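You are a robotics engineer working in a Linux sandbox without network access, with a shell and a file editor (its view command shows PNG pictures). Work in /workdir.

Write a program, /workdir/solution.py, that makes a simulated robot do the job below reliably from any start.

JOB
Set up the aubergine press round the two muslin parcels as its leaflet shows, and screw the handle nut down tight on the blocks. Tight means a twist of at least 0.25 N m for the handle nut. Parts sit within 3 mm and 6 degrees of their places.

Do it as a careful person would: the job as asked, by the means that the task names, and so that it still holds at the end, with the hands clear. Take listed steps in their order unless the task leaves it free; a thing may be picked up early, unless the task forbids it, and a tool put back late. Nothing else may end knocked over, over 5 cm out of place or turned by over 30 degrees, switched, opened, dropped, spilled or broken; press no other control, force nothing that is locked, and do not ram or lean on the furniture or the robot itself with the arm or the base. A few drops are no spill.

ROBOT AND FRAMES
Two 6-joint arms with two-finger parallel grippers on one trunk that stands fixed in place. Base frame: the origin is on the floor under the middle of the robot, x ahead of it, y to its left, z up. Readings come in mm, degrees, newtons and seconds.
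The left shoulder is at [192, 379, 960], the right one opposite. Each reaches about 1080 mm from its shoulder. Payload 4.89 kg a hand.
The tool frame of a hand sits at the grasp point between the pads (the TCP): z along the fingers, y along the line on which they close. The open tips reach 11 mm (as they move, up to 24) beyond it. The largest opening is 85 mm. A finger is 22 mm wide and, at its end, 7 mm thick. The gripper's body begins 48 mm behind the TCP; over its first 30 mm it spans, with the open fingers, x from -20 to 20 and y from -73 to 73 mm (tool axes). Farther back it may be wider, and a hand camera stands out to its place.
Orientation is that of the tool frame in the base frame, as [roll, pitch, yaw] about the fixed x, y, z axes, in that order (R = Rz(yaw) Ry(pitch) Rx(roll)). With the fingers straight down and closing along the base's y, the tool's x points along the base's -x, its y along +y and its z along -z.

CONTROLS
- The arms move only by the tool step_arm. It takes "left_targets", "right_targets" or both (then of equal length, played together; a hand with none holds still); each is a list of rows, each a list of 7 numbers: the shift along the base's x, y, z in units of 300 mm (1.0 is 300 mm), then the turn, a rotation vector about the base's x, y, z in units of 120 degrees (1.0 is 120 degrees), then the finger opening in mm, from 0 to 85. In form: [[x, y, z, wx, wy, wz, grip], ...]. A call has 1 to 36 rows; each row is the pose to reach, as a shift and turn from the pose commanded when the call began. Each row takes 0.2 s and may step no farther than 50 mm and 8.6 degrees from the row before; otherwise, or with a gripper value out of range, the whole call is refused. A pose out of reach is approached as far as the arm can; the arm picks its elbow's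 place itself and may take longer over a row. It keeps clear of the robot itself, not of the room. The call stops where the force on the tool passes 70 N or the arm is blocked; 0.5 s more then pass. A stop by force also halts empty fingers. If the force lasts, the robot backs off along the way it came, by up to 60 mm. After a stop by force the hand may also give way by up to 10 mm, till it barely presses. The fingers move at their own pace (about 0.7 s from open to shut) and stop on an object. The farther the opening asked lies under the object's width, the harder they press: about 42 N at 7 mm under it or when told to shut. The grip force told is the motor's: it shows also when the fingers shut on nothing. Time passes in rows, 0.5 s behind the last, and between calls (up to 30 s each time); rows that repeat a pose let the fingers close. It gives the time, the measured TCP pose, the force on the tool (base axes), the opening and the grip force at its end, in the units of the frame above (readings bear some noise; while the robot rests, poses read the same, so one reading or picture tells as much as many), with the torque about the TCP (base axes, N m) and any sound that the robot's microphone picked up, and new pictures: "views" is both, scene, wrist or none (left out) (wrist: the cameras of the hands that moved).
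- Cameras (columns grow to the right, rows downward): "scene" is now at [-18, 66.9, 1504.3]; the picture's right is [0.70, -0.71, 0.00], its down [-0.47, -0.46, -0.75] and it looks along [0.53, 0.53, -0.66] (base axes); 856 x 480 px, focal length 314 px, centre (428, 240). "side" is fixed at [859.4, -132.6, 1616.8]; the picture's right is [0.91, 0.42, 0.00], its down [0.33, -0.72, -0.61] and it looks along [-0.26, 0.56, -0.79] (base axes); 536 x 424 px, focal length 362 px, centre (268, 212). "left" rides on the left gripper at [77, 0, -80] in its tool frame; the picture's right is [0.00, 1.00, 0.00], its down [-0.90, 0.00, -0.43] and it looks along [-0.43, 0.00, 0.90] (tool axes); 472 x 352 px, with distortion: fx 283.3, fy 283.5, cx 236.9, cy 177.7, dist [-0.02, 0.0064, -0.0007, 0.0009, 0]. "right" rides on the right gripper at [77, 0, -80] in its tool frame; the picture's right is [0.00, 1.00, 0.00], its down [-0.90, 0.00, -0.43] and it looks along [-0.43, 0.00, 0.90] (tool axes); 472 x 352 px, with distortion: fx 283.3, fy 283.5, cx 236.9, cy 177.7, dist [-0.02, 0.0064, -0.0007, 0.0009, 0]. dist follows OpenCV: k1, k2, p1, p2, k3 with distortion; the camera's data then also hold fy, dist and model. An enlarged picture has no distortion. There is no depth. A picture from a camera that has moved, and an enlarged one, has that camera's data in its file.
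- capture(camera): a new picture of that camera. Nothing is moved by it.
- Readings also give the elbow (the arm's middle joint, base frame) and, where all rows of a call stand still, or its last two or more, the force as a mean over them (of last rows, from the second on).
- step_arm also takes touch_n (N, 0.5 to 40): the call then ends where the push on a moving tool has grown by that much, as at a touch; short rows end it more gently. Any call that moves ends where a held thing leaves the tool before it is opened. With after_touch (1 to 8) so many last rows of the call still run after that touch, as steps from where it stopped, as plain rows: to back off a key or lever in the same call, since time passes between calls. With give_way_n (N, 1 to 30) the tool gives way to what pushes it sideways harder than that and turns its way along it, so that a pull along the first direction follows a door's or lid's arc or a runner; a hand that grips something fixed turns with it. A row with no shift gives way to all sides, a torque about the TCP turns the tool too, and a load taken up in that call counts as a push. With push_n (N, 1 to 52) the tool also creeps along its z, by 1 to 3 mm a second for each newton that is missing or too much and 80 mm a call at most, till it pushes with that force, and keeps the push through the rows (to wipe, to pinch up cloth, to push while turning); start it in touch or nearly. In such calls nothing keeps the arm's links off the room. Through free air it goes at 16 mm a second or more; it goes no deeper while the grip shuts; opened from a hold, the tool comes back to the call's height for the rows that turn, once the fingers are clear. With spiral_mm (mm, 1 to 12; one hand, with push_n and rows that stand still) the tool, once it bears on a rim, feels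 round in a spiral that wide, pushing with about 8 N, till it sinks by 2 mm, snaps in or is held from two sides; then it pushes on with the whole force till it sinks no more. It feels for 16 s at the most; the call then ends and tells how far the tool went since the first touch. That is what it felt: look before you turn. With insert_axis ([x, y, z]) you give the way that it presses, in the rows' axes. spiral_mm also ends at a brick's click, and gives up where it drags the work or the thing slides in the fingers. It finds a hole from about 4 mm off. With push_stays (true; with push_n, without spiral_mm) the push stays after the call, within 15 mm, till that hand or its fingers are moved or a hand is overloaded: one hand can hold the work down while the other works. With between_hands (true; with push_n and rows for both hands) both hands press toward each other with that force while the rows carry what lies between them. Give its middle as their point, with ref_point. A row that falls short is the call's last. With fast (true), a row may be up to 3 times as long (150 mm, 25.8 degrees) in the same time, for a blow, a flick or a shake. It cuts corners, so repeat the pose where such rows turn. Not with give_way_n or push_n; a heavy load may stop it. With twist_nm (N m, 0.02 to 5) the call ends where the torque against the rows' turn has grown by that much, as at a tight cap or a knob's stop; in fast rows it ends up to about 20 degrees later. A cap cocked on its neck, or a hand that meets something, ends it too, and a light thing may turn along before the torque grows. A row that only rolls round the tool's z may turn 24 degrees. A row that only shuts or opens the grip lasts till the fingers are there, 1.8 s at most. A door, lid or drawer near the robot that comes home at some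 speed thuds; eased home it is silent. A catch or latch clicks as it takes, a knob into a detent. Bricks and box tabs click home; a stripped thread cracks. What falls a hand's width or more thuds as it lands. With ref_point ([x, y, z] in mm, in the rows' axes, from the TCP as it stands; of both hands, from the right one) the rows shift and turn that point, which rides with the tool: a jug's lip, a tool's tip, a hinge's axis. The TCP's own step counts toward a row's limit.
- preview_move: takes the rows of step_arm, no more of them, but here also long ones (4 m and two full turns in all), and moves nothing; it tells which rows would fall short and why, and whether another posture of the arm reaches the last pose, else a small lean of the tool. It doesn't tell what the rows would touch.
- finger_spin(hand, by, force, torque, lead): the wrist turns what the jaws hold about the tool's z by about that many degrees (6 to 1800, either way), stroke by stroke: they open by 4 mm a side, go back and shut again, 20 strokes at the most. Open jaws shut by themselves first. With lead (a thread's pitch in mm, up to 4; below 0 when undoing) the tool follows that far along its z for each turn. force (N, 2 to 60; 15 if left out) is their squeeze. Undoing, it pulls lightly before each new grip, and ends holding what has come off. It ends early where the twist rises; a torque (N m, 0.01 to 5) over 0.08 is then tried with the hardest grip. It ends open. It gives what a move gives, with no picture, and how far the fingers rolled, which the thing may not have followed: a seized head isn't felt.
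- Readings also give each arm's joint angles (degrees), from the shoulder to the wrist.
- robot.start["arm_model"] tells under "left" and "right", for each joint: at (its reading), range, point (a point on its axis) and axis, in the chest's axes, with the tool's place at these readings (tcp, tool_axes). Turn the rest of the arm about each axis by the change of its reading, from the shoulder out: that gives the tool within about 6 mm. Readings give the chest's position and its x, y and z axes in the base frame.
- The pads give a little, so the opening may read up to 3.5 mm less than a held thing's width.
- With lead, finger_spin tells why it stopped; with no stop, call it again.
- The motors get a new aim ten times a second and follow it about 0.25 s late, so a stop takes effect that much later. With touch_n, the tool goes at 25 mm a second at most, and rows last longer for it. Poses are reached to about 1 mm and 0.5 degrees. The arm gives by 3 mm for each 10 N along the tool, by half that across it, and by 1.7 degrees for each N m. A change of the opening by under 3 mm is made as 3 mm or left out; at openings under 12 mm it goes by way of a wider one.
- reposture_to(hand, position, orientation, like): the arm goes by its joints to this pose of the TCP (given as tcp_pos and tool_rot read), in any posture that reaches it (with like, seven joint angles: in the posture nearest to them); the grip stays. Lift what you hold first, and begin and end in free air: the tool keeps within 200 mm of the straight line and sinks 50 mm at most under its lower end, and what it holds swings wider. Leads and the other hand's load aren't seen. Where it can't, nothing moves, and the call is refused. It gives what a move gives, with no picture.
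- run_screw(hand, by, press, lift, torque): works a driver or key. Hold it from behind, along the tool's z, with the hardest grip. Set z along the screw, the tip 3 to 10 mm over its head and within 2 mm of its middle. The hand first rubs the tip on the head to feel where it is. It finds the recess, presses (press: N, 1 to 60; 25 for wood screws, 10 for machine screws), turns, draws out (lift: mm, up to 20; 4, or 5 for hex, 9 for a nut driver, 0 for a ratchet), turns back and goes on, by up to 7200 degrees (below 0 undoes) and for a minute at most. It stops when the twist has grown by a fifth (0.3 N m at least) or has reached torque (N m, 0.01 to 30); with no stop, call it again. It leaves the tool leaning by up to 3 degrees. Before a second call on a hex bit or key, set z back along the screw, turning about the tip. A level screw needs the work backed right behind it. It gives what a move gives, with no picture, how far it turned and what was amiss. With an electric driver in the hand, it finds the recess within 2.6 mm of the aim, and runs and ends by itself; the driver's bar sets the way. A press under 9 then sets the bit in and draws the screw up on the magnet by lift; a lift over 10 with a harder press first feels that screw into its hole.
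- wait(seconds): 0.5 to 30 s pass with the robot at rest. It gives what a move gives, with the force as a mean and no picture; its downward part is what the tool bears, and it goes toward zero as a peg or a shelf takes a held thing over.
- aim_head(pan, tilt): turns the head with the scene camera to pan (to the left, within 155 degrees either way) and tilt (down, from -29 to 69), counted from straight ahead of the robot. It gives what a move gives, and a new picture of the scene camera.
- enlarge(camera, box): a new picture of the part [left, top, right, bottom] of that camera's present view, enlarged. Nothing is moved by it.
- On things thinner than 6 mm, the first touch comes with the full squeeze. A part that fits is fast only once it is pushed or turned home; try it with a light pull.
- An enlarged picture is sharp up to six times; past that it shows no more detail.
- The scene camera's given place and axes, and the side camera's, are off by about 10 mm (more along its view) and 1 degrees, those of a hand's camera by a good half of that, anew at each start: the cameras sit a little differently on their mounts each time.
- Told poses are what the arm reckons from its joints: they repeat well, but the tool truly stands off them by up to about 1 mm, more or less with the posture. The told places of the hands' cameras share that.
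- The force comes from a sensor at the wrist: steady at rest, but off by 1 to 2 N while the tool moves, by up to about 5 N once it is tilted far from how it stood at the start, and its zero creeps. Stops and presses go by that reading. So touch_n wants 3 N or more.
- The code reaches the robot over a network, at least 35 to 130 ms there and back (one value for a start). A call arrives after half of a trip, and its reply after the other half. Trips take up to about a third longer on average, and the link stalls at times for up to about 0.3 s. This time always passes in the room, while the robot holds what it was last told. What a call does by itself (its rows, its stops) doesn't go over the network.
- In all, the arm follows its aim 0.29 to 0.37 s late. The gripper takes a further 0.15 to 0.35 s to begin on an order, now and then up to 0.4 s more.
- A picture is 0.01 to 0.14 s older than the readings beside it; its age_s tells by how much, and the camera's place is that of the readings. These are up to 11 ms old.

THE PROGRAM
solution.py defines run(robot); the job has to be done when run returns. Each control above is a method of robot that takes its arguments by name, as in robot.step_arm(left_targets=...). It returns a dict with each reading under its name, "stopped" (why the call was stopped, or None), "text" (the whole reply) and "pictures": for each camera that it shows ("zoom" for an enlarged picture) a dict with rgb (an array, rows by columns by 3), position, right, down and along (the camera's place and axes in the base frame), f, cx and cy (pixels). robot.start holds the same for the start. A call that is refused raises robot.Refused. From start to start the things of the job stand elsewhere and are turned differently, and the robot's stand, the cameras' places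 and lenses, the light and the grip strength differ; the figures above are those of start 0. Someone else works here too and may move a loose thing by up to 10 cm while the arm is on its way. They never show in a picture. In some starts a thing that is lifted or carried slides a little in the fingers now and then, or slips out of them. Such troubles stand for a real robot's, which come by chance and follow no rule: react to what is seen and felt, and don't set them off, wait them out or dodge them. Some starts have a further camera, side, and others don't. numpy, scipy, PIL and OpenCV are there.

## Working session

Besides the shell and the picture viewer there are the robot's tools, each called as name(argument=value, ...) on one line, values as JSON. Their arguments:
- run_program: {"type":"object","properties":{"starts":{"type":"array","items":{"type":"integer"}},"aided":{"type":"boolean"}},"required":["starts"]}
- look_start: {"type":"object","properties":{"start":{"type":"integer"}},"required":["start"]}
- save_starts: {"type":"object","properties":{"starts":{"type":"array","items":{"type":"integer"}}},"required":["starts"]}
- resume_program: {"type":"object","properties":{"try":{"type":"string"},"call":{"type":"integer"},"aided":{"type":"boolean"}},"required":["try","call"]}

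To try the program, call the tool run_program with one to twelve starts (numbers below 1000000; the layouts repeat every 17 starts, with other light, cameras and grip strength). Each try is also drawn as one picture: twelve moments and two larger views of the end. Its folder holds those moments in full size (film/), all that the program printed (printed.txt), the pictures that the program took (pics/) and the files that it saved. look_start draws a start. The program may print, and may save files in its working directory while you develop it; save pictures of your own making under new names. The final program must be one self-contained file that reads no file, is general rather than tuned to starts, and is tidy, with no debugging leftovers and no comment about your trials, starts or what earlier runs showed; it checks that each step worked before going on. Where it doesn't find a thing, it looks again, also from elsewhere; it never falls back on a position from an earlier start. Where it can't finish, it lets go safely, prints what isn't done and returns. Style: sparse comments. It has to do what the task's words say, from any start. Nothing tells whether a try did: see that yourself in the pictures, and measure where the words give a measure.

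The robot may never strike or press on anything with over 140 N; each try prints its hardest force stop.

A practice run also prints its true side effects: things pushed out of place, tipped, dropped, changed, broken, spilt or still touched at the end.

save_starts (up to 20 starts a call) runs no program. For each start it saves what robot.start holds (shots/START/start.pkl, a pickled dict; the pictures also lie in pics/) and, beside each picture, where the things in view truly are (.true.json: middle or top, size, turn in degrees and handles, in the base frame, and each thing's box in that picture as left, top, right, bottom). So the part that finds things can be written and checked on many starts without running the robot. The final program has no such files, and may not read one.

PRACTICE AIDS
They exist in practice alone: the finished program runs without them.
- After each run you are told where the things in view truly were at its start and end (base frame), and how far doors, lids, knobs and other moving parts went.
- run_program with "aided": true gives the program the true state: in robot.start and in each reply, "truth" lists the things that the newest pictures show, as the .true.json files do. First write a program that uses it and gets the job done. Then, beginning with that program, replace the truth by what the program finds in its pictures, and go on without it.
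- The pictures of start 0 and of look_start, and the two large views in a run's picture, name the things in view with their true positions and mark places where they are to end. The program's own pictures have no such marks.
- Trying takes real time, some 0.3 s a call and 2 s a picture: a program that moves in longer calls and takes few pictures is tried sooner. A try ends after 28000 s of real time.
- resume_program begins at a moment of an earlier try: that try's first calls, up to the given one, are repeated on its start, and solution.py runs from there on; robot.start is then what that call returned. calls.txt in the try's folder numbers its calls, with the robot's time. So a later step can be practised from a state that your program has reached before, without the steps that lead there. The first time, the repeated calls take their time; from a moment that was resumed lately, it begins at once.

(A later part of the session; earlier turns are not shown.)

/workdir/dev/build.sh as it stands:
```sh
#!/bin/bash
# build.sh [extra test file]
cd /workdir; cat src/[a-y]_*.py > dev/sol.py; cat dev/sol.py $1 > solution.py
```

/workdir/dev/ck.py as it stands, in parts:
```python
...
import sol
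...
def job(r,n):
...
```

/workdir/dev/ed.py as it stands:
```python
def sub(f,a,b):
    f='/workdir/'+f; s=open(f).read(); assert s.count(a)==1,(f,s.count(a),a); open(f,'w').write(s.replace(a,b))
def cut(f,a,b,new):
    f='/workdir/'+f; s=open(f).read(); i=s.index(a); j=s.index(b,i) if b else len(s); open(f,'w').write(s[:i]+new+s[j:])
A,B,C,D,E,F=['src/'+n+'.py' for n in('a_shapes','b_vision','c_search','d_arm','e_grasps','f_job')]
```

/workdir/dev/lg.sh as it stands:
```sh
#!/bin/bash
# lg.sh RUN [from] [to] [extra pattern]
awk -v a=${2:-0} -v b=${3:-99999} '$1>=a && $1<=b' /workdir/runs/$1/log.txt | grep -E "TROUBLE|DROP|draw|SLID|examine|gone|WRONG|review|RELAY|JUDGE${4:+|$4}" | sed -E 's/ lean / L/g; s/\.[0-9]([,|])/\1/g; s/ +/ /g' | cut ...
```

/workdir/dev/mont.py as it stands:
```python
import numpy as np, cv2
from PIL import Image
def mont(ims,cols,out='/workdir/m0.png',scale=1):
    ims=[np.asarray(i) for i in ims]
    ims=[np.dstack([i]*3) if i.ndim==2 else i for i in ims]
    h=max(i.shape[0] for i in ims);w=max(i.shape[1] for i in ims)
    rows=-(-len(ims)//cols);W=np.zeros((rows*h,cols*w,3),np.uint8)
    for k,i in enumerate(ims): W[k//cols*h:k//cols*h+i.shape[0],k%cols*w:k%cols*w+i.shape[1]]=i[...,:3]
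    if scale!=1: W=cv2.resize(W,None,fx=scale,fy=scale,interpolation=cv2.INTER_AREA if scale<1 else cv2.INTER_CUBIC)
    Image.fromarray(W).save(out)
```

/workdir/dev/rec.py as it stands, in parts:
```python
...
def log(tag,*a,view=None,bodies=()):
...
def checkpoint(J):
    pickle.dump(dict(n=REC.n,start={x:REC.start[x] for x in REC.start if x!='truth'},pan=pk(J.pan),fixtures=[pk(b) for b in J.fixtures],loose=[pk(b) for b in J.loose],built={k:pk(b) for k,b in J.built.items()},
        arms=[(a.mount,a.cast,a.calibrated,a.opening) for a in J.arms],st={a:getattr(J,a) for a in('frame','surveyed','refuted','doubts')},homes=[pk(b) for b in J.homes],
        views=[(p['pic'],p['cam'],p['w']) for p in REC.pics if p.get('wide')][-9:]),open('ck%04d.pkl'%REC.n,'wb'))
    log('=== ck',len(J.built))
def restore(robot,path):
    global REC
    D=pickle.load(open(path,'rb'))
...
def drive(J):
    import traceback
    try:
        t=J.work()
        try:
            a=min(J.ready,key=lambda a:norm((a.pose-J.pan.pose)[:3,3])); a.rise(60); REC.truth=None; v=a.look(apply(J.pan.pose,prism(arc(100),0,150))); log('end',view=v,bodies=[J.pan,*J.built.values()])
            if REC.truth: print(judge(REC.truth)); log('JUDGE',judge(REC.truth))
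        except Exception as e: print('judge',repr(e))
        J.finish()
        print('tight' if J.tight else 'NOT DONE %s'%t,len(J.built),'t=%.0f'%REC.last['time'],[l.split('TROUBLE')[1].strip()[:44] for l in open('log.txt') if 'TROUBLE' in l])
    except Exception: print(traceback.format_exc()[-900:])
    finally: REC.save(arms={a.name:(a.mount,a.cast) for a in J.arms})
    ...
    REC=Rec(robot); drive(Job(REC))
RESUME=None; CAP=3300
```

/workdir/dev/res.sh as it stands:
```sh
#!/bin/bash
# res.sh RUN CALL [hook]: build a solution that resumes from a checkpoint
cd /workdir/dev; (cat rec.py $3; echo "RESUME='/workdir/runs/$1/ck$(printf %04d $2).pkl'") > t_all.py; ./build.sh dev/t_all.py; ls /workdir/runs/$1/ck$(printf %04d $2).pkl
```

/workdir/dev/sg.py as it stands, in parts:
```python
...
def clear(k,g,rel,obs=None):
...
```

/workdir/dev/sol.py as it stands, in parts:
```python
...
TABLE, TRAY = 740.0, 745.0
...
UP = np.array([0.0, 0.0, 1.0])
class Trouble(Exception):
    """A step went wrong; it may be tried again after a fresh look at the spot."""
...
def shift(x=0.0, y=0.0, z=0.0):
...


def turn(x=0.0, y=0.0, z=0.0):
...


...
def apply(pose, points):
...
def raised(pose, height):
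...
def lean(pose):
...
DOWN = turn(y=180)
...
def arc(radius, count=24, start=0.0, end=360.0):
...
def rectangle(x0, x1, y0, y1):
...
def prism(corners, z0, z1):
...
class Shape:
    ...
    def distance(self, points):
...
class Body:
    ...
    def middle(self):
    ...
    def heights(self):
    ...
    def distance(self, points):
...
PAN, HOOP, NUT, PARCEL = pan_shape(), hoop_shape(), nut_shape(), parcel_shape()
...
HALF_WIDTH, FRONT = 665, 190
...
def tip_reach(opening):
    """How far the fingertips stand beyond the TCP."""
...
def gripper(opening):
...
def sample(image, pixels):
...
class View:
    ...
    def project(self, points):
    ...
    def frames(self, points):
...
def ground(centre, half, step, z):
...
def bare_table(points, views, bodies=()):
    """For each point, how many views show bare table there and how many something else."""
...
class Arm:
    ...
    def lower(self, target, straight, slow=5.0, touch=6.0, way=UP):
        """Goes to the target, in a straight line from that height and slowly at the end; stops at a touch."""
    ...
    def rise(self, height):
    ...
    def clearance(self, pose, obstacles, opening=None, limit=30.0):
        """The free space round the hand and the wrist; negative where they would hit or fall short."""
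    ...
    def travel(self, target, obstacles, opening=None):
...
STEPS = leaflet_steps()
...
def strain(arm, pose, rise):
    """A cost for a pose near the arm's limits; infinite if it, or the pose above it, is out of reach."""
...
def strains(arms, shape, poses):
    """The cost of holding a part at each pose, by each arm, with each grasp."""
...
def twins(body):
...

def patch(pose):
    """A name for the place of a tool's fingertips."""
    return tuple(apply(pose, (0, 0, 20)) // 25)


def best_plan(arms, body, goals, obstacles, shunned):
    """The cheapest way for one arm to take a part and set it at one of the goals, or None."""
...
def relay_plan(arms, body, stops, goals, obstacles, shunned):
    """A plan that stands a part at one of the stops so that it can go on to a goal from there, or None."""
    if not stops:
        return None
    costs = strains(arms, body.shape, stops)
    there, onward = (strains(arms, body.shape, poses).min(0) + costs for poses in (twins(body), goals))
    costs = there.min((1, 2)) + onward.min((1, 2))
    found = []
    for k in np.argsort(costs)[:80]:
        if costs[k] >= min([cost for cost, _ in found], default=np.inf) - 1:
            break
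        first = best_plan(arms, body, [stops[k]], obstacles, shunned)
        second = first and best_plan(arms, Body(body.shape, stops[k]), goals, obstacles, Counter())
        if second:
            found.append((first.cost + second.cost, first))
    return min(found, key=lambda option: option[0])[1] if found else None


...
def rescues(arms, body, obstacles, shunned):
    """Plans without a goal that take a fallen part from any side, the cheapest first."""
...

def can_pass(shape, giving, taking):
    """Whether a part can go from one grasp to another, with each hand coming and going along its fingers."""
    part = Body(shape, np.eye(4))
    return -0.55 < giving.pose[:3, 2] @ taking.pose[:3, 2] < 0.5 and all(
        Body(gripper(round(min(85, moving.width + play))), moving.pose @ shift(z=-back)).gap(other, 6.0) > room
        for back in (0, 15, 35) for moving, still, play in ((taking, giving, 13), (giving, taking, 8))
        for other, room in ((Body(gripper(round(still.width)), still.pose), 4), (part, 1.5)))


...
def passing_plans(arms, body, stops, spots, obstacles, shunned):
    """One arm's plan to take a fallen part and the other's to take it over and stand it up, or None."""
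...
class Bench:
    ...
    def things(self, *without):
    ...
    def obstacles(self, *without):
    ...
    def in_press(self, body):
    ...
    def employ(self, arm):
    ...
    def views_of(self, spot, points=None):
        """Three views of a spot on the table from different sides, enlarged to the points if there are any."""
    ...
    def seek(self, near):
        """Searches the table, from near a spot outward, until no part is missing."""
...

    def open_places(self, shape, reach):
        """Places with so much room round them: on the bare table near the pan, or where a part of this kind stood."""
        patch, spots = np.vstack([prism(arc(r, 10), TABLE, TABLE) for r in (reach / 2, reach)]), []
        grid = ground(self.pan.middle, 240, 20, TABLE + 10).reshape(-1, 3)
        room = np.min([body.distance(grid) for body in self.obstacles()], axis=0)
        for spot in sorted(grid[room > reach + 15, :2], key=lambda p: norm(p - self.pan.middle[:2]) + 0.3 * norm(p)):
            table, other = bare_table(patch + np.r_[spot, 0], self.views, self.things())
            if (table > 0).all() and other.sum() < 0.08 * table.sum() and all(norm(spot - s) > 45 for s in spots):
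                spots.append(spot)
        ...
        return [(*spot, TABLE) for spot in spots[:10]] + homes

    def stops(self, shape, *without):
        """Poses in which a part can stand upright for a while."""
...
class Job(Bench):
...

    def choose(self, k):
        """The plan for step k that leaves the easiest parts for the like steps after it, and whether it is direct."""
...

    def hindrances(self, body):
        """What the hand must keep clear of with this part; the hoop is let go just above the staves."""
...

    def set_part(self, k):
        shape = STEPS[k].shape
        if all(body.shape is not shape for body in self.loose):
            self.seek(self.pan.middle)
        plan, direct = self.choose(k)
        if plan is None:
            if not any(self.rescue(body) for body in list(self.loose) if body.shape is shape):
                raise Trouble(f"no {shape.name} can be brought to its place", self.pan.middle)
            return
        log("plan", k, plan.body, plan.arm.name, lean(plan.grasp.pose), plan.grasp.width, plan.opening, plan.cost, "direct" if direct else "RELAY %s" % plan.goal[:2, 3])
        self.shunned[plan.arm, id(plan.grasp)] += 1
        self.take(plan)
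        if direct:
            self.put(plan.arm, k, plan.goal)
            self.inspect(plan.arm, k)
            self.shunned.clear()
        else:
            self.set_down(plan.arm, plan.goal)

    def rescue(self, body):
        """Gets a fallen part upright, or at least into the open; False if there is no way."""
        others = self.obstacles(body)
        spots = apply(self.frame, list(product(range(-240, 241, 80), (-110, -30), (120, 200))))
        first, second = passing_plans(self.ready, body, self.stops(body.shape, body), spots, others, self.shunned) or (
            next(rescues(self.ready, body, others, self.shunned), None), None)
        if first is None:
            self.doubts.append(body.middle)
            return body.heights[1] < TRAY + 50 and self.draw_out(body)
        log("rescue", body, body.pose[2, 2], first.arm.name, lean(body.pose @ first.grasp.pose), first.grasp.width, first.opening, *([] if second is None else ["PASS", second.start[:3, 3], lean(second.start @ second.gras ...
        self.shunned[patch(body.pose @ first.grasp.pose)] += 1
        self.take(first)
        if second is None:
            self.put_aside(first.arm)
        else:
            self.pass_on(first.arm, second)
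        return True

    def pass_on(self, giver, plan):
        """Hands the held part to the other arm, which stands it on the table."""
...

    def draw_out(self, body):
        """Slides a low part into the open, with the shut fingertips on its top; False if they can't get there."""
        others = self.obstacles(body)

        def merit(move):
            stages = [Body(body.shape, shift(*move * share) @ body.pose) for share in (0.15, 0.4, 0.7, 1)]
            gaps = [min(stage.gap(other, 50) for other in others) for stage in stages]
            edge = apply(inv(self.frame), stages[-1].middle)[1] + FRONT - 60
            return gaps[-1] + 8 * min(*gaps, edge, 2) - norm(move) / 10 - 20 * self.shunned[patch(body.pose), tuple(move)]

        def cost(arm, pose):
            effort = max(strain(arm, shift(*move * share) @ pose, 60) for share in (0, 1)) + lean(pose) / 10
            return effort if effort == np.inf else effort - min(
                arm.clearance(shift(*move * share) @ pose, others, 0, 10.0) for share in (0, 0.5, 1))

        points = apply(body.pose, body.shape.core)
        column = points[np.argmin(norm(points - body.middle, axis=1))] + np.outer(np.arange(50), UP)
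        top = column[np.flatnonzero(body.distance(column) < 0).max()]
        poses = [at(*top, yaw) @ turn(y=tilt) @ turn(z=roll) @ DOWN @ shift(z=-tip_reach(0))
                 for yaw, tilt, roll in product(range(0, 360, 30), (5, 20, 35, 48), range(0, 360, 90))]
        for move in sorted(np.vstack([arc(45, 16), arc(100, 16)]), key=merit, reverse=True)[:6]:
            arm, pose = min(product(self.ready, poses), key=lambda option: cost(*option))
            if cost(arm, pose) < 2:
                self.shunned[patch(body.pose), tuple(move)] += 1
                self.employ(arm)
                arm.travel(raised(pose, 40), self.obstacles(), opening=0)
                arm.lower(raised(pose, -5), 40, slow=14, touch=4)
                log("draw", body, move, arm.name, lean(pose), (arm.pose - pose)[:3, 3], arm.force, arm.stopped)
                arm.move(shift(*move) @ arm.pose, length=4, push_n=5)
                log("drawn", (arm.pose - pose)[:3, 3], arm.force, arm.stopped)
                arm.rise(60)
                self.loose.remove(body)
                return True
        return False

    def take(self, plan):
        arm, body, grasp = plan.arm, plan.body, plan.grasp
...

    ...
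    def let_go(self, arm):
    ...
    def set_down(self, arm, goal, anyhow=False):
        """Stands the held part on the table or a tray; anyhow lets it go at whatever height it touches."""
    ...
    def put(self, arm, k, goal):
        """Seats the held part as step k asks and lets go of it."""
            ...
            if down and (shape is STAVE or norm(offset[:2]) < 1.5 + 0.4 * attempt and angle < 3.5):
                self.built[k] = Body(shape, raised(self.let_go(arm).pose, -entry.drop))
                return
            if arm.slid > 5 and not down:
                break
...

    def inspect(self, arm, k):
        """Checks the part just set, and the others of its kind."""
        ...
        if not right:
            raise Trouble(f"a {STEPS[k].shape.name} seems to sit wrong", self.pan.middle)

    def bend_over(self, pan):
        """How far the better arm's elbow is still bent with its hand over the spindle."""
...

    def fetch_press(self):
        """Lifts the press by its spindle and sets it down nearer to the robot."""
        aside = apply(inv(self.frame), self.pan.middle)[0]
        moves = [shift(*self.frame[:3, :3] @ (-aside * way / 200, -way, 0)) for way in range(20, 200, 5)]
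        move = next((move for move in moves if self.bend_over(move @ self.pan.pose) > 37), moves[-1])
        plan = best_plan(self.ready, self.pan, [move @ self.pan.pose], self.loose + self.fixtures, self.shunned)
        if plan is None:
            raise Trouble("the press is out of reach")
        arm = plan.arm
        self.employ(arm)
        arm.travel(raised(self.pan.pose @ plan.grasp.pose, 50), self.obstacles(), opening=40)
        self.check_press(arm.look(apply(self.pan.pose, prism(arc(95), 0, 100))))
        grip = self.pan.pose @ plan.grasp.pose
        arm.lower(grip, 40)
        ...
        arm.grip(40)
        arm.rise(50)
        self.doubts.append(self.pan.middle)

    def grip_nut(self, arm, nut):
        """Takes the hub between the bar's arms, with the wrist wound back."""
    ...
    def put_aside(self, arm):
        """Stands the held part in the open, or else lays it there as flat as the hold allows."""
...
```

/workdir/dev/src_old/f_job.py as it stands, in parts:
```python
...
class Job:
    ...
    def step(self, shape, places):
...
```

```bash
cd /workdir/dev; cat > e4.py <<'E'
from ed import *
sub(E,'''    if not stops:
        return None
    costs = strains(arms, body.shape, stops)
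    there''','''    if not stops or not best_plan(arms, body, twins(body), obstacles, shunned):
        return None
    costs = strains(arms, body.shape, stops)
    there''')
cut(F,'    def choose(self, k):','    def hindrances','''    def options(self, k):
        """The parts for step k with their direct plans: fallen ones first, then those that leave the easiest ones."""
        shape, goals = STEPS[k].shape, self.goals(k)
        bodies = [body for body in self.loose if body.shape is shape]
        later = [j for j, step in enumerate(STEPS) if step.shape is shape and j != k and j not in self.built]
        taking = [strains(self.ready, shape, twins(body)).min(0) for body in bodies]
        setting = [strains(self.ready, shape, self.goals(j)).min(0) for j in later]
        costs = np.array([[min((a + b).min(), 10) for b in setting] for a in taking]).reshape(len(bodies), len(later))
        options = []
        for i, body in enumerate(bodies):
            rest = np.delete(costs, i, 0)
            plan = best_plan(self.ready, body, goals, self.hindrances(body), self.shunned)
            cost = rest[linear_sum_assignment(rest)].sum() + (plan.cost if plan else 14)
            options.append(((upright(body), cost), body, plan))
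        return [option[1:] for option in sorted(options, key=lambda option: option[0])]

''')
cut(F,'    def set_part(self, k):','    def pass_on','''    def set_part(self, k):
        """Sets step k's part, or brings one to where it can be set from."""
        shape = STEPS[k].shape
        if all(body.shape is not shape for body in self.loose):
            self.seek(self.pan.middle)
        options = self.options(k)
        for body, direct in options:
            plan = direct or relay_plan(self.ready, body, self.stops(shape, body), self.goals(k), self.hindrances(body), self.shunned)
            if plan is not None:
                log("plan", k, plan.body, plan.arm.name, lean(plan.grasp.pose), plan.grasp.width, plan.opening, plan.cost, "direct" if direct else "RELAY %s" % plan.goal[:2, 3])
                self.shunned[plan.arm, id(plan.grasp)] += 1
                self.take(plan)
                return self.put(plan.arm, k, plan.goal) if direct else self.set_down(plan.arm, plan.goal)
            if not upright(body) and self.rescue(body):
                return
        if not any(self.rescue(body) for body, _ in options if upright(body)):
            raise Trouble(f"no {shape.name} can be brought to its place", (options[0][0] if options else self.pan).middle)

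    def rescue(self, body):
        """Gets a fallen part upright, or at least into the open; False if there is no way."""
        others = self.obstacles(body)
        spots = apply(self.frame, list(product(range(-240, 241, 80), (-110, -30), (120, 200))))
        first, second = passing_plans(self.ready, body, self.stops(body.shape, body), spots, others, self.shunned) or (
            next(rescues(self.ready, body, others, self.shunned), None), None)
        if first is None:
            return body.heights[0] < TRAY + 10 and (self.draw_out(body) or self.make_room(body))
        log("rescue", body, body.pose[2, 2], first.arm.name, lean(body.pose @ first.grasp.pose), first.grasp.width, first.opening, *([] if second is None else ["PASS", second.start[:3, 3], lean(second.start @ second.grasp.pose), second.grasp.width, second.goal[:3, 3]]))
        self.shunned[patch(body.pose @ first.grasp.pose)] += 1
        self.take(first)
        if second is None:
            self.put_aside(first.arm)
        else:
            self.pass_on(first.arm, second)
        return True

''')
cut(F,'    def draw_out(self, body):','    def take(self','''    def draw_out(self, body):
        """Slides a part into the open, with the shut fingertips on its top; False if they can't get there."""
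        drag = next(drags(self.ready, body, self.frame, self.obstacles(body), self.shunned), None)
        if drag is None:
            return False
        arm, pose, move = drag
        self.shunned[patch(body.pose), tuple(move)] += 1
        self.employ(arm)
        arm.travel(raised(pose, 40), self.obstacles(), opening=0)
        self.loose.remove(body)
        self.doubts.append(body.middle + np.r_[move, 0] / 2)
        arm.lower(raised(pose, -5), 40, slow=14, touch=4)
        log("draw", body, move, arm.name, lean(pose), (arm.pose - pose)[:3, 3], arm.force, arm.stopped)
        pressed = raised(arm.pose, -1.5)
        arm.move(pressed, shift(*move) @ pressed, length=4, touch_n=20)
        log("drawn", (arm.pose - pose)[:3, 3], arm.force, arm.stopped)
        arm.rise(60)
        return True

    def make_room(self, body):
        """Takes the press a little away from a part beside it; False if that gains nothing."""
        def gap(move, other):
            return Body(PAN, move @ self.pan.pose).gap(other, 100)

        x, y, _ = apply(inv(self.frame), self.pan.middle)
        others = [other for other in self.loose + self.fixtures if not self.in_press(other) and other is not body]
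        moves = [shift(*self.frame[:3, :3] @ (-x, way, 0)) for way in range(-80, 81, 20) if y + way > 100 - FRONT]
        moves = [move for move in moves if self.bend_over(move @ self.pan.pose) > 30
                 and all(gap(move, other) > 8 for other in others)]
        move = max(moves, key=lambda move: gap(move, body), default=np.eye(4))
        if gap(move, body) < gap(np.eye(4), body) + 25 or not self.carry_press(move):
            return False
        self.doubts.insert(0, body.middle)
        return True

''')
sub(F,'''                self.built[k] = Body(shape, raised(self.let_go(arm).pose, -entry.drop))
                return
''','''                self.built[k] = Body(shape, raised(self.let_go(arm).pose, -entry.drop))
                return self.inspect(arm, k)
''')
sub(F,'''            raise Trouble(f"a {STEPS[k].shape.name} seems to sit wrong", self.pan.middle)
''','''            raise Trouble(f"a {STEPS[k].shape.name} seems to sit wrong", self.pan.middle)
        self.shunned.clear()
''')
cut(F,'    def fetch_press(self):','        arm = plan.arm\n        self.employ(arm)\n        arm.travel(raised(self.pan.pose','''    def fetch_press(self):
        """Brings the press within the arms' reach."""
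        aside = apply(inv(self.frame), self.pan.middle)[0]
        moves = [shift(*self.frame[:3, :3] @ (-aside * way / 200, -way, 0)) for way in range(20, 200, 5)]
        if not self.carry_press(next((move for move in moves if self.bend_over(move @ self.pan.pose) > 37), moves[-1])):
            raise Trouble("the press is out of reach")

    def carry_press(self, move):
        """Lifts the press by its spindle and shifts it; False if no hand gets there."""
        plan = best_plan(self.ready, self.pan, [move @ self.pan.pose], self.obstacles(self.pan), self.shunned)
        if plan is None:
            return False
''')
sub(F,'''        arm.rise(50)
        self.doubts.append(self.pan.middle)
''','''        arm.rise(50)
        self.doubts.append(self.pan.middle)
        return True
''')
sub(E,'def patch(pose):','''def upright(body):
    return max(pose[2, 2] for pose in twins(body)) > 0.98


def patch(pose):''')
sub(E,'def can_pass(','''def drags(arms, body, table, obstacles, shunned):
    """Arms, poses with the shut fingertips on a part's top, and shifts that bring it into the open; the best first."""
    def merit(move):
        stages = [Body(body.shape, shift(*move * share) @ body.pose) for share in (0.15, 0.4, 0.7, 1)]
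        gaps = [min(stage.gap(other, 50) for other in obstacles) for stage in stages]
        edge = apply(inv(table), stages[-1].middle)[1] + FRONT - 60
        return gaps[-1] + 8 * min(*gaps, edge, 0) - norm(move) / 10 - 20 * shunned[patch(body.pose), tuple(move)]

    def top(point):
        column = point + np.outer(np.arange(110), UP)
        return column[np.flatnonzero(body.distance(column) < 0).max()]

    core = apply(body.pose, body.shape.core)
    tops = [top(core[np.argmin(norm(core[:, :2] - spot, axis=1))])
            for spot in body.middle[:2] + np.vstack([(0, 0), arc(0.55 * body.shape.radius, 6)])]
    hands = []
    for yaw, tilt, roll in product(range(0, 360, 20), (5, 20, 32, 44, 55), range(0, 360, 90)):
        attitude = turn(z=yaw) @ turn(y=tilt) @ turn(z=roll) @ DOWN
        corners = apply(attitude, gripper(0).corners)
        hands.append(shift(*-corners[corners[:, 2] < corners[:, 2].min() + 0.1].mean(0)) @ attitude)
    touches = [(arm, shift(*point) @ hand, point - body.middle) for arm, point, hand in product(arms, tops, hands)]
    touches = [(strain(arm, pose, 40) + lean(pose) / 20, arm, pose, lever) for arm, pose, lever in touches]
    touches = [touch for touch in touches if touch[0] < np.inf and touch[1].clearance(touch[2], obstacles, 0, 3.0) > 2]
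    for move in sorted(np.vstack([arc(45, 16), arc(90, 16)]), key=merit, reverse=True)[:8]:
        way = np.r_[move, 0] / norm(move)
        for _, arm, pose, _ in sorted(touches, key=lambda t: t[0] + abs(np.cross(way, t[3])[2]) / 8 - way @ t[3] / 20):
            if all(arm.clearance(shift(*move * share) @ pose, obstacles, 0, 3.0) > 2 for share in (1, 0.66, 0.33)):
                yield arm, pose, move


def can_pass(''')
E
python e4.py; ./build.sh dev/rec.py; cat > p3.py <<'E'
from ck import *
import sys,time
for a in sys.argv[1:]:
    r,n=a.split(':'); J=job(r,int(n)); b=[b for b in J.loose if not upright(b)][0]; t=time.time()
    d=next(drags(J.ready,b,J.frame,J.obstacles(b),J.shunned),None)
    print(b.middle.round(),d and (d[0].name,apply(d[1],(0,0,tip_reach(0))).round(),d[1][:3,2].round(2),d[2].round()),'%.1fs'%(time.time()-t))
    J.carry_press=lambda m:(print('carry',m[:2,3],best_plan(J.ready,J.pan,[m@J.pan.pose],J.obstacles(J.pan),J.shunned) is not None),True)[1]
    print(J.make_room(b))
E
python p3.py 028_start5:241 028_start6:275 028_start6:178
```

```text
[949.   1. 761.] ('right', array([955.,   2., 769.]), array([ 0.26,  0.46, -0.85]), array([ -0., -90.])) 3.9s
carry [-80.06   7.49] True
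True
[950.   6. 745.] ('left', array([947.,  19., 755.]), array([ 0.12, -0.68, -0.72]), array([-34.,  83.])) 4.0s
carry [-79.93  18.68] True
True
[950.   6. 745.] ('left', array([959.,  -0., 753.]), array([ 0.32, -0.12, -0.94]), array([-34.,  83.])) 3.6s
carry [-79.94  17.56] True
True
```

```bash
cd /workdir/dev; python - <<'E'
from ed import *
sub('dev/rec.py',"    log('=== ck',len(J.built))\n","    log('=== ck',len(J.built))\n    if len(J.built)>=STOP: raise StopIteration\n")
sub('dev/rec.py',"    except Exception: print(traceback","    except StopIteration: print('reached',len(J.built),[l.split('TROUBLE')[1].strip()[:44] for l in open('log.txt') if 'TROUBLE' in l])\n    except Exception: print(traceback")
sub('dev/rec.py',"RESUME=None; CAP=3300","RESUME=None; CAP=3300; STOP=99")
E
echo "STOP=10" > hook_s10.py; ./res.sh 028_start6 275 hook_s10.py
```

```text
/workdir/runs/028_start6/ck0275.pkl
```

resume_program(try="028_start6", call=275, aided=true)

```text
start 6: the program ran to its end; ended at 756 s after 41 calls; force stops 0; side effects: none; picture: runs/032_start6/film.png
truly, at the start (base frame, mm): red press pan middle [820.0, -15.0, 813.0], turned -90.0 degrees; basket stave middle [987.0, 253.0, 790.0], turned 150.0 degrees; basket stave middle [880.0, 184.0, 795.0], turned -134.0 degrees; basket stave middle [808.0, 146.0, 795.0], turned 161.0 degrees; basket stave middle [890.0, 271.0, 795.0], turned -67.0 degrees; basket stave middle [915.0, 342.0, 795.0], turned -90.0 degrees; basket stave middle [989.0, 357.0, 790.0], turned 111.0 degrees; basket stave middle [823.0, 239.0, 795.0], turned -89.0 degrees; basket stave middle [733.0, 142.0, 795.0], turned -51.0 degrees; steel hoop middle [732.0, 251.0, 754.0], turned -90.0 degrees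; muslin parcel middle [888.0, -221.0, 771.0], turned -94.0 degrees; half board middle [819.0, -216.0, 758.0], turned -94.0 degrees; pressing block middle [720.0, -175.0, 757.0], turned -94.0 degrees; muslin parcel middle [894.0, -345.0, 771.0], turned -122.0 degrees; half board middle [812.0, -320.0, 758.0], turned 82.0 degrees; pressing block middle [716.0, -226.0, 757.0], turned -94.0 degrees
truly, at the end (base frame, mm): red press pan middle [820.0, -15.0, 813.0], turned -90.0 degrees; basket stave middle [829.0, -69.0, 802.0], turned 180.0 degrees; basket stave middle [791.0, 23.0, 802.0], turned -135.0 degrees; basket stave middle [883.0, -16.0, 802.0], turned -90.0 degrees; basket stave middle [828.0, 39.0, 802.0], turned 0.0 degrees; basket stave middle [867.0, 23.0, 802.0], turned -46.0 degrees; basket stave middle [790.0, -53.0, 802.0], turned -45.0 degrees; basket stave middle [775.0, -16.0, 802.0], turned 90.0 degrees; basket stave middle [866.0, -54.0, 802.0], turned -135.0 degrees; steel hoop middle [732.0, 251.0, 754.0], turned -90.0 degrees; muslin parcel middle [802.0, -15.0, 792.0], turned 90.0 degrees; half board middle [819.0, -216.0, 758.0], turned -94.0 degrees; pressing block middle [720.0, -175.0, 757.0], turned -94.0 degrees; muslin parcel middle [856.0, -16.0, 792.0], turned -88.0 degrees; half board middle [812.0, -320.0, 758.0], turned 82.0 degrees; pressing block middle [716.0, -226.0, 757.0], turned -94.0 degrees
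reached 10 []
```

```bash
cd /workdir/dev; ./lg.sh 032_start6 270 9999 "rescue|pass|found|down|grip|fetch|lift|plan" | head -50
```

```text
 278 648s draw stave(949,6,745|-1.3 L89.9) [-34.44 83.15] left 44.00 [-0.13 0.13 0.7 ] [-0.5 0.4 1.1] stopped in row 17 (left 
 279 654s drawn [-34.13 82.43 0.6 ] [-0.4 -1.9 3.8] None
 294 685s review 9 6
 301 716s examine stave(926,67,744|178.9 L89.8) 0.78 stave(925,67,743|178.9 L89.4) 0.75 0.63
 301 716s found stave(925,67,743|178.9 L89.8) 2.05
 301 716s plan 9 stave(925,67,743|178.9 L89.8) left 60.00 32 39 15.38 direct
 305 734s down [-1.44 -0.29 -0.97 0.14 -0.23 0.1 ] [-0.8 0.2 3.8] None
 307 737s grip 32.10 33.70 [-2.4 1.6 6.1]
 311 746s hold [-0.29 -1.65 -2.9 -1.09 0.11 -0.04] 0.58 32.10 [ 2.6 -1.5] 0.75 0.58 SLID
```

```bash
cd /workdir/dev; ./res.sh 028_start5 241 hook_s10.py
```

```text
/workdir/runs/028_start5/ck0241.pkl
```

resume_program(try="028_start5", call=241, aided=true)

```text
start 5: the program ran to its end; ended at 1153 s after 174 calls; force stops 0; side effects: none; picture: runs/033_start5/film.png
truly, at the start (base frame, mm): red press pan middle [818.0, 27.0, 813.0], turned -82.0 degrees; basket stave middle [876.0, 322.0, 795.0], turned -41.0 degrees; basket stave middle [883.0, 204.0, 795.0], turned 75.0 degrees; basket stave middle [846.0, 261.0, 795.0], turned -91.0 degrees; basket stave middle [845.0, 201.0, 795.0], turned -91.0 degrees; basket stave middle [789.0, 364.0, 795.0], turned 7.0 degrees; basket stave middle [808.0, 403.0, 795.0], turned -12.0 degrees; basket stave middle [875.0, 268.0, 795.0], turned 77.0 degrees; basket stave middle [915.0, 200.0, 795.0], turned -91.0 degrees; steel hoop middle [727.0, 249.0, 754.0], turned -63.0 degrees; muslin parcel middle [894.0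, -186.0, 771.0], turned -92.0 degrees; half board middle [811.0, -177.0, 758.0], turned 91.0 degrees; pressing block middle [725.0, -146.0, 757.0], turned -92.0 degrees; muslin parcel middle [890.0, -302.0, 771.0], turned -92.0 degrees; half board middle [821.0, -299.0, 758.0], turned -92.0 degrees; pressing block middle [723.0, -198.0, 757.0], turned -92.0 degrees
truly, at the end (base frame, mm): red press pan middle [818.0, 27.0, 813.0], turned -82.0 degrees; basket stave middle [834.0, -25.0, 802.0], turned 7.0 degrees; basket stave middle [860.0, 71.0, 802.0], turned -38.0 degrees; basket stave middle [774.0, 21.0, 802.0], turned 97.0 degrees; basket stave middle [820.0, 82.0, 802.0], turned -173.0 degrees; basket stave middle [794.0, -14.0, 802.0], turned 143.0 degrees; basket stave middle [870.0, -5.0, 802.0], turned 53.0 degrees; basket stave middle [784.0, 61.0, 802.0], turned 52.0 degrees; basket stave middle [881.0, 36.0, 802.0], turned -82.0 degrees; steel hoop middle [727.0, 249.0, 754.0], turned -63.0 degrees; muslin parcel middle [854.0, 32.0, 792.0], turned -82.0 degrees; half board middle [806.0, -188.0, 758.0], turned 89.0 degrees; pressing block middle [722.0, -153.0, 757.0], turned -95.0 degrees; muslin parcel middle [802.0, 24.0, 792.0], turned 97.0 degrees; half board middle [810.0, -311.0, 758.0], turned -95.0 degrees; pressing block middle [717.0, -205.0, 757.0], turned -95.0 degrees
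reached 10 []
```

```bash
cd /workdir/dev; ./lg.sh 033_start5 240 9999 "rescue|pass|found|down|grip|fetch|lift|plan" | head -50
```

```text
 245 583s draw stave(948,0,760|-93.4 L71.7) [ -0. -90.] right 32.00 [-0.5 0.5 2.28] [-0.7 -0.4 1.2] stopped in row 16 (right
 246 588s drawn [ -0.6 -89.9 0.08] [-0.1 0. 0.1] None
 261 623s review 9 6
 268 654s examine stave(943,-34,756|35.3 L90.0) 0.50 stave(949,-25,759|73.8 L74.0) 0.95 0.74
 268 654s found stave(949,-25,759|73.8 L74.0) 1.59
 271 686s draw stave(949,-25,759|73.8 L74.0) [-34.44 -83.15] right 20.00 [0.03 0.11 1.23] [-0.4 0.2 0.6] stopped in row 15 (right
 272 692s drawn [-33.77 -83.09 -0.67] [0.2 0.5 0.2] None
 287 725s review 9 6
 295 754s examine stave(918,-21,774|161.9 L77.5) 0.41 stave(918,-22,775|156.0 L77.9) 0.43 0.29
 301 772s examine stave(919,-21,775|162.2 L72.6) 0.36 stave(955,-23,746|-108.5 L89.1) 0.99 0.83
 301 772s found stave(955,-23,746|-108.5 L89.1) 1.08
 304 803s draw stave(955,-23,746|-108.5 L89.1) [-34.44 -83.15] right 32.00 [-0.15 -0.75 0.5 ] [-0.6 0.3 1. ] stopped in row 16 (right
 305 808s drawn [-34.35 -82.85 -0.6 ] [0.7 2.5 1.7] None
 320 844s review 9 6
 328 873s examine stave(918,-25,780|-134.1 L75.5) 0.31 stave(917,-35,800|-18.7 L7.2) 0.46 0.23
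 328 873s gone half board(811,-176,758|91.4 L0.0)
 334 899s examine stave(954,-29,746|71.4 L90.0) 0.98 stave(953,-30,746|71.5 L88.8) 0.98 0.83
 334 899s found stave(953,-29,745|71.4 L90.0) 2.46
 340 918s examine half board(808,-181,758|90.3 L0.0) 0.82 half board(808,-181,757|89.9 L0.1) 0.82 0.65
 340 918s found half board(808,-181,757|90.0 L0.0) 2.04
 343 952s draw stave(953,-29,745|71.4 L90.0) [-34.44 -83.15] right 20.00 [0.07 0.06 0.04] [-0.2 -0.6 1.5] stopped in row 17 (right
 344 957s drawn [-34.73 -83.04 0.14] [0.9 1.5 4.3] None
 359 991s review 9 6
 366 1016s examine stave(915,-86,782|129.7 L48.4) 0.35 stave(932,-89,745|41.3 L89.9) 0.96 0.80
 366 1016s found stave(932,-89,745|41.3 L89.9) 1.17
 366 1016s gone block(725,-144,757|87.2 L0.0)
 366 1016s gone half board(808,-181,757|90.0 L0.0)
 372 1039s examine half board(805,-188,758|88.9 L0.0) 0.80 half board(806,-187,758|88.5 L0.3) 0.81 0.64
 372 1039s found half board(806,-187,758|88.5 L0.0) 1.98
 378 1059s examine block(721,-152,757|85.2 L0.0) 0.92 block(721,-152,756|85.4 L0.3) 0.93 0.81
 378 1059s found block(721,-152,756|85.4 L0.0) 1.60
 378 1059s rescue stave(932,-89,745|41.3 L89.9) -0.00 right 18.06 32 47 PASS [690.03 -71.96 819.59] 36.07 12 [698.91 67.55 740. ]
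 382 1086s down [ 0.44 0.45 0.17 0.03 -0.1 -0.15] [-0.2 1. 1.6] None
 384 1088s grip 32.00 38.00 [0.3 0.8 1.5]
 386 1090s hold [-0.75 13. 0.72 4.62 -0.04 0.03] 0.62 32.00 [10.4 -4.5] 0.91 0.66 SLID
 393 1108s pass [ 0.06 3.18 -0.97 -1.2 0. -0.3 ] 13.10 [ 4. -5.6 1.4] None
 398 1122s hold [-0.03 0.02 -2.6 0. 0.05 0. ] 0.25 12.00 [2.6 0. ] 0.63 0.43 SLID
 399 1127s set_down [-0.21 0.05 -1.1 0.27 0.01 -0.22] [ 0.6 -0.7 -0.4] stopped in row 20 (left 
 401 1130s plan 9 stave(698,67,790|90.0 L0.0) left 0.00 12 28 0.83 direct
 404 1136s down [-0.56 -0.06 0.11 -0. -0.1 -0.18] [ 0.6 -0.9 -0.7] None
 406 1138s grip 12.00 27.60 [ 0.7 -0.9 -0.3]
```

```bash
cd /workdir/dev; cat > p4.py <<'E'
from ck import *
from mont import *
ims=[]
for r in ('024_start28','024_start29','024_start30','024_start31','024_start32','024_start33'):
    J=job(r,40); g=apply(J.frame,ground((0,50),480,2.5,8).reshape(-1,3)).reshape(385,385,3)[90:300]
    S=[np.where(v.frames(g)[...,None],sample(v.rgb,v.project(g)[0]),np.nan) for v in J.views]
    im=np.nan_to_num(np.nanmedian(S,0)).astype(np.uint8)[::-1].copy()
    P=lambda x,y:(int((x+480)/2.5),int(209-((y-50+480)/2.5-90)))
    for s in(-1,1): cv2.rectangle(im,P(s*120,-150),P(s*410,165),(0,255,0),1)
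    ims.append(im)
mont(ims,3)
E
python p4.py 2>&1 | grep -v -i warn | tail -3
```

```text
    im=np.nan_to_num(np.nanmedian(S,0)).astype(np.uint8)[::-1].copy()
       ~~~~~~~~~~~~~~~~~~~~~~~~~~~~~~~~~~~~~~~~~~~~~~~~~^^^^^^
IndexError: invalid index to scalar variable.
```

View /workdir/m0.png

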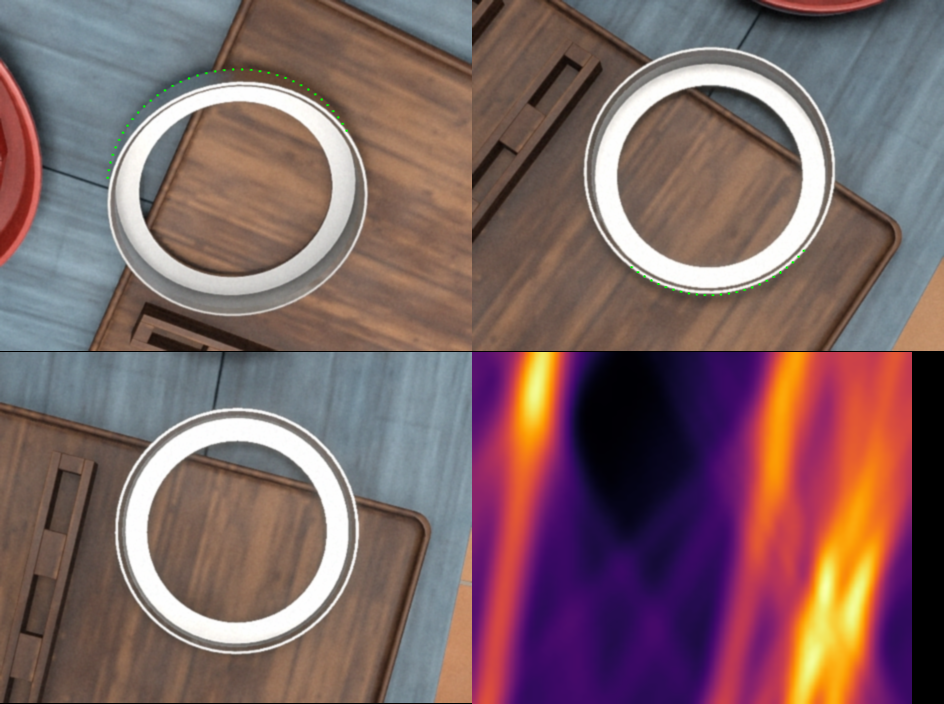

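```bash
cd /workdir/dev; sed -i 's/J=job(r,40)/J=job(r,70)/' p4.py; python p4.py 2>&1 | grep -v -i warn | tail -3; ls -la ../m0.png
```

```text
-rw-r--r-- 1 agent agent 620528 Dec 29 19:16 ../m0.png
```

View /workdir/m0.png

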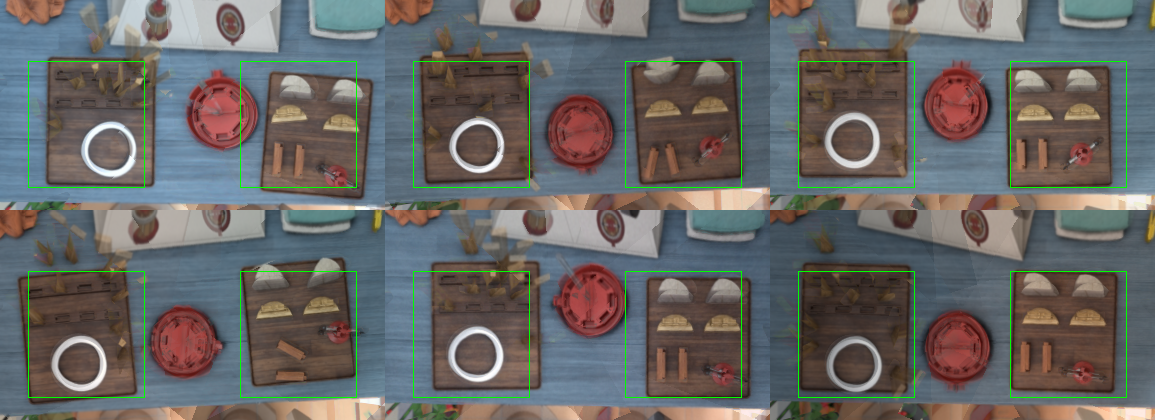

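```bash
cd /workdir/dev; cat > e4.py <<'E'
from ed import *
cut(E,'def drags(','    def top(point):','''def drags(arms, body, moves, obstacles):
    """For each move in turn, arms and poses that have the shut fingertips on a part's top; the best first."""
''')
sub(E,'    for move in sorted(np.vstack([arc(45, 16), arc(90, 16)]), key=merit, reverse=True)[:8]:\n','    for move in moves:\n')
sub(F,'''        drag = next(drags(self.ready, body, self.frame, self.obstacles(body), self.shunned), None)
''','''        others = self.obstacles(body)

        def merit(move):
            stages = [Body(body.shape, shift(*move * share) @ body.pose) for share in (0.15, 0.4, 0.7, 1)]
            gaps = [min(stage.gap(other, 50) for other in others) for stage in stages]
            edge = apply(inv(self.frame), stages[-1].middle)[1] + FRONT - 60
            bare = self.bare(apply(stages[-1].pose, body.shape.core), self.views) if body.heights[0] < TRAY - 2 else 0
            return (gaps[-1] + 8 * min(*gaps, edge, 0) + 120 * bare - norm(move) / 10
                    - 20 * self.shunned[patch(body.pose), tuple(move)])

        moves = sorted(np.vstack([arc(45, 16), arc(90, 16)]), key=merit, reverse=True)
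        drag = next(drags(self.ready, body, moves[:8], others), None)
''')
sub(F,'raised(arm.pose, -1.5)','raised(arm.pose, -2.5)')
cut(F,'    def make_room(self, body):','    def take(self','''    def make_room(self, body):
        """Takes the press a little away from a part beside it; False if that gains nothing."""
        def gap(move):
            return Body(PAN, move @ self.pan.pose).gap(body, 100)

        if gap(np.eye(4)) > 60:
            return False
        moves = [move for move in self.press_moves() if self.bend_over(move @ self.pan.pose) > 30]
        move = max(moves, key=gap, default=np.eye(4))
        if gap(move) < gap(np.eye(4)) + 25 or not self.carry_press(move):
            return False
        self.doubts.insert(0, body.middle)
        return True

''')
cut(F,'    def fetch_press(self):','    def carry_press','''    def fetch_press(self):
        """Brings the press within the arms' reach."""
        move = max(self.press_moves(), default=None,
                   key=lambda move: min(self.bend_over(move @ self.pan.pose), 38) - norm(move[:2, 3]) / 20)
        if move is None or not self.carry_press(move):
            raise Trouble("the press is out of reach")

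''')
sub(F,'''    def open_places(self, shape, reach):''','''    def bare(self, points, views):
        """How much of the table under the points the views show bare."""
        table, other = bare_table(points * (1, 1, 0) + TABLE * UP, views, self.things())
        return table.sum() / max(table.sum() + other.sum(), 1)

    def press_moves(self):
        """Shifts that take the press to a free place on the bare table."""
        views, moves = self.views_of(self.pan.middle), []
        others = [body for body in self.loose + self.fixtures if not self.in_press(body)]
        for x, y in product(range(-60, 61, 15), range(-150, 81, 10)) if views else ():
            move = shift(*self.frame[:3, :3] @ (x, y, 0))
            pan = Body(PAN, move @ self.pan.pose)
            if (apply(inv(self.frame), pan.middle)[1] > 110 - FRONT and min(map(pan.gap, others)) > 8
                    and self.bare(apply(pan.pose, prism(arc(98), 0, 0)), views) > 0.93):
                moves.append(move)
        return moves

    def open_places(self, shape, reach):''')
E
python e4.py; ./build.sh dev/rec.py; cat > p3.py <<'E'
from ck import *
import sys,time,glob
for r in ('024_start28','024_start29','024_start30','024_start31','024_start32','024_start33'):
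    J=job(r,70); J.views_of=lambda s:J.views; t=time.time(); M=J.press_moves()
    L=np.array([apply(inv(J.frame),(m@J.pan.pose)[:3,3])[:2] for m in M]).reshape(-1,2)
    m=max(M,default=None,key=lambda move: min(J.bend_over(move @ J.pan.pose), 38) - norm(move[:2, 3]) / 20)
    print(r,len(M),apply(inv(J.frame),J.pan.middle)[:2].round(),len(M) and (L.min(0).round(),L.max(0).round()),round(J.bend_over(J.pan.pose)),m is not None and (m[:2,3].round(),round(J.bend_over(m@J.pan.pose))),'%.1fs'%(time.time()-t))
E
python p3.py
```

```text
024_start28 80 [79. 38.] (array([ 20., -80.]), array([ 80., 100.])) 40 (array([-10.,  -0.]), 43) 0.7s
024_start29 49 [  8. -20.] (array([ -8., -62.]), array([37., 68.])) 59 (array([10., -0.]), 57) 0.6s
024_start30 56 [-14.  59.] (array([-30., -69.]), array([ -0., 111.])) 49 (array([0., 0.]), 49) 0.9s
024_start31 82 [-15. -13.] (array([-53., -73.]), array([37., 67.])) 58 (array([-10.,   1.]), 60) 0.7s
024_start32 40 [23. 39.] (array([ 16., -71.]), array([ 61., 109.])) 39 (array([-10.,  15.]), 40) 0.8s
024_start33 44 [-11. -32.] (array([-26., -64.]), array([19., 56.])) 65 (array([0., 0.]), 65) 0.6s
```

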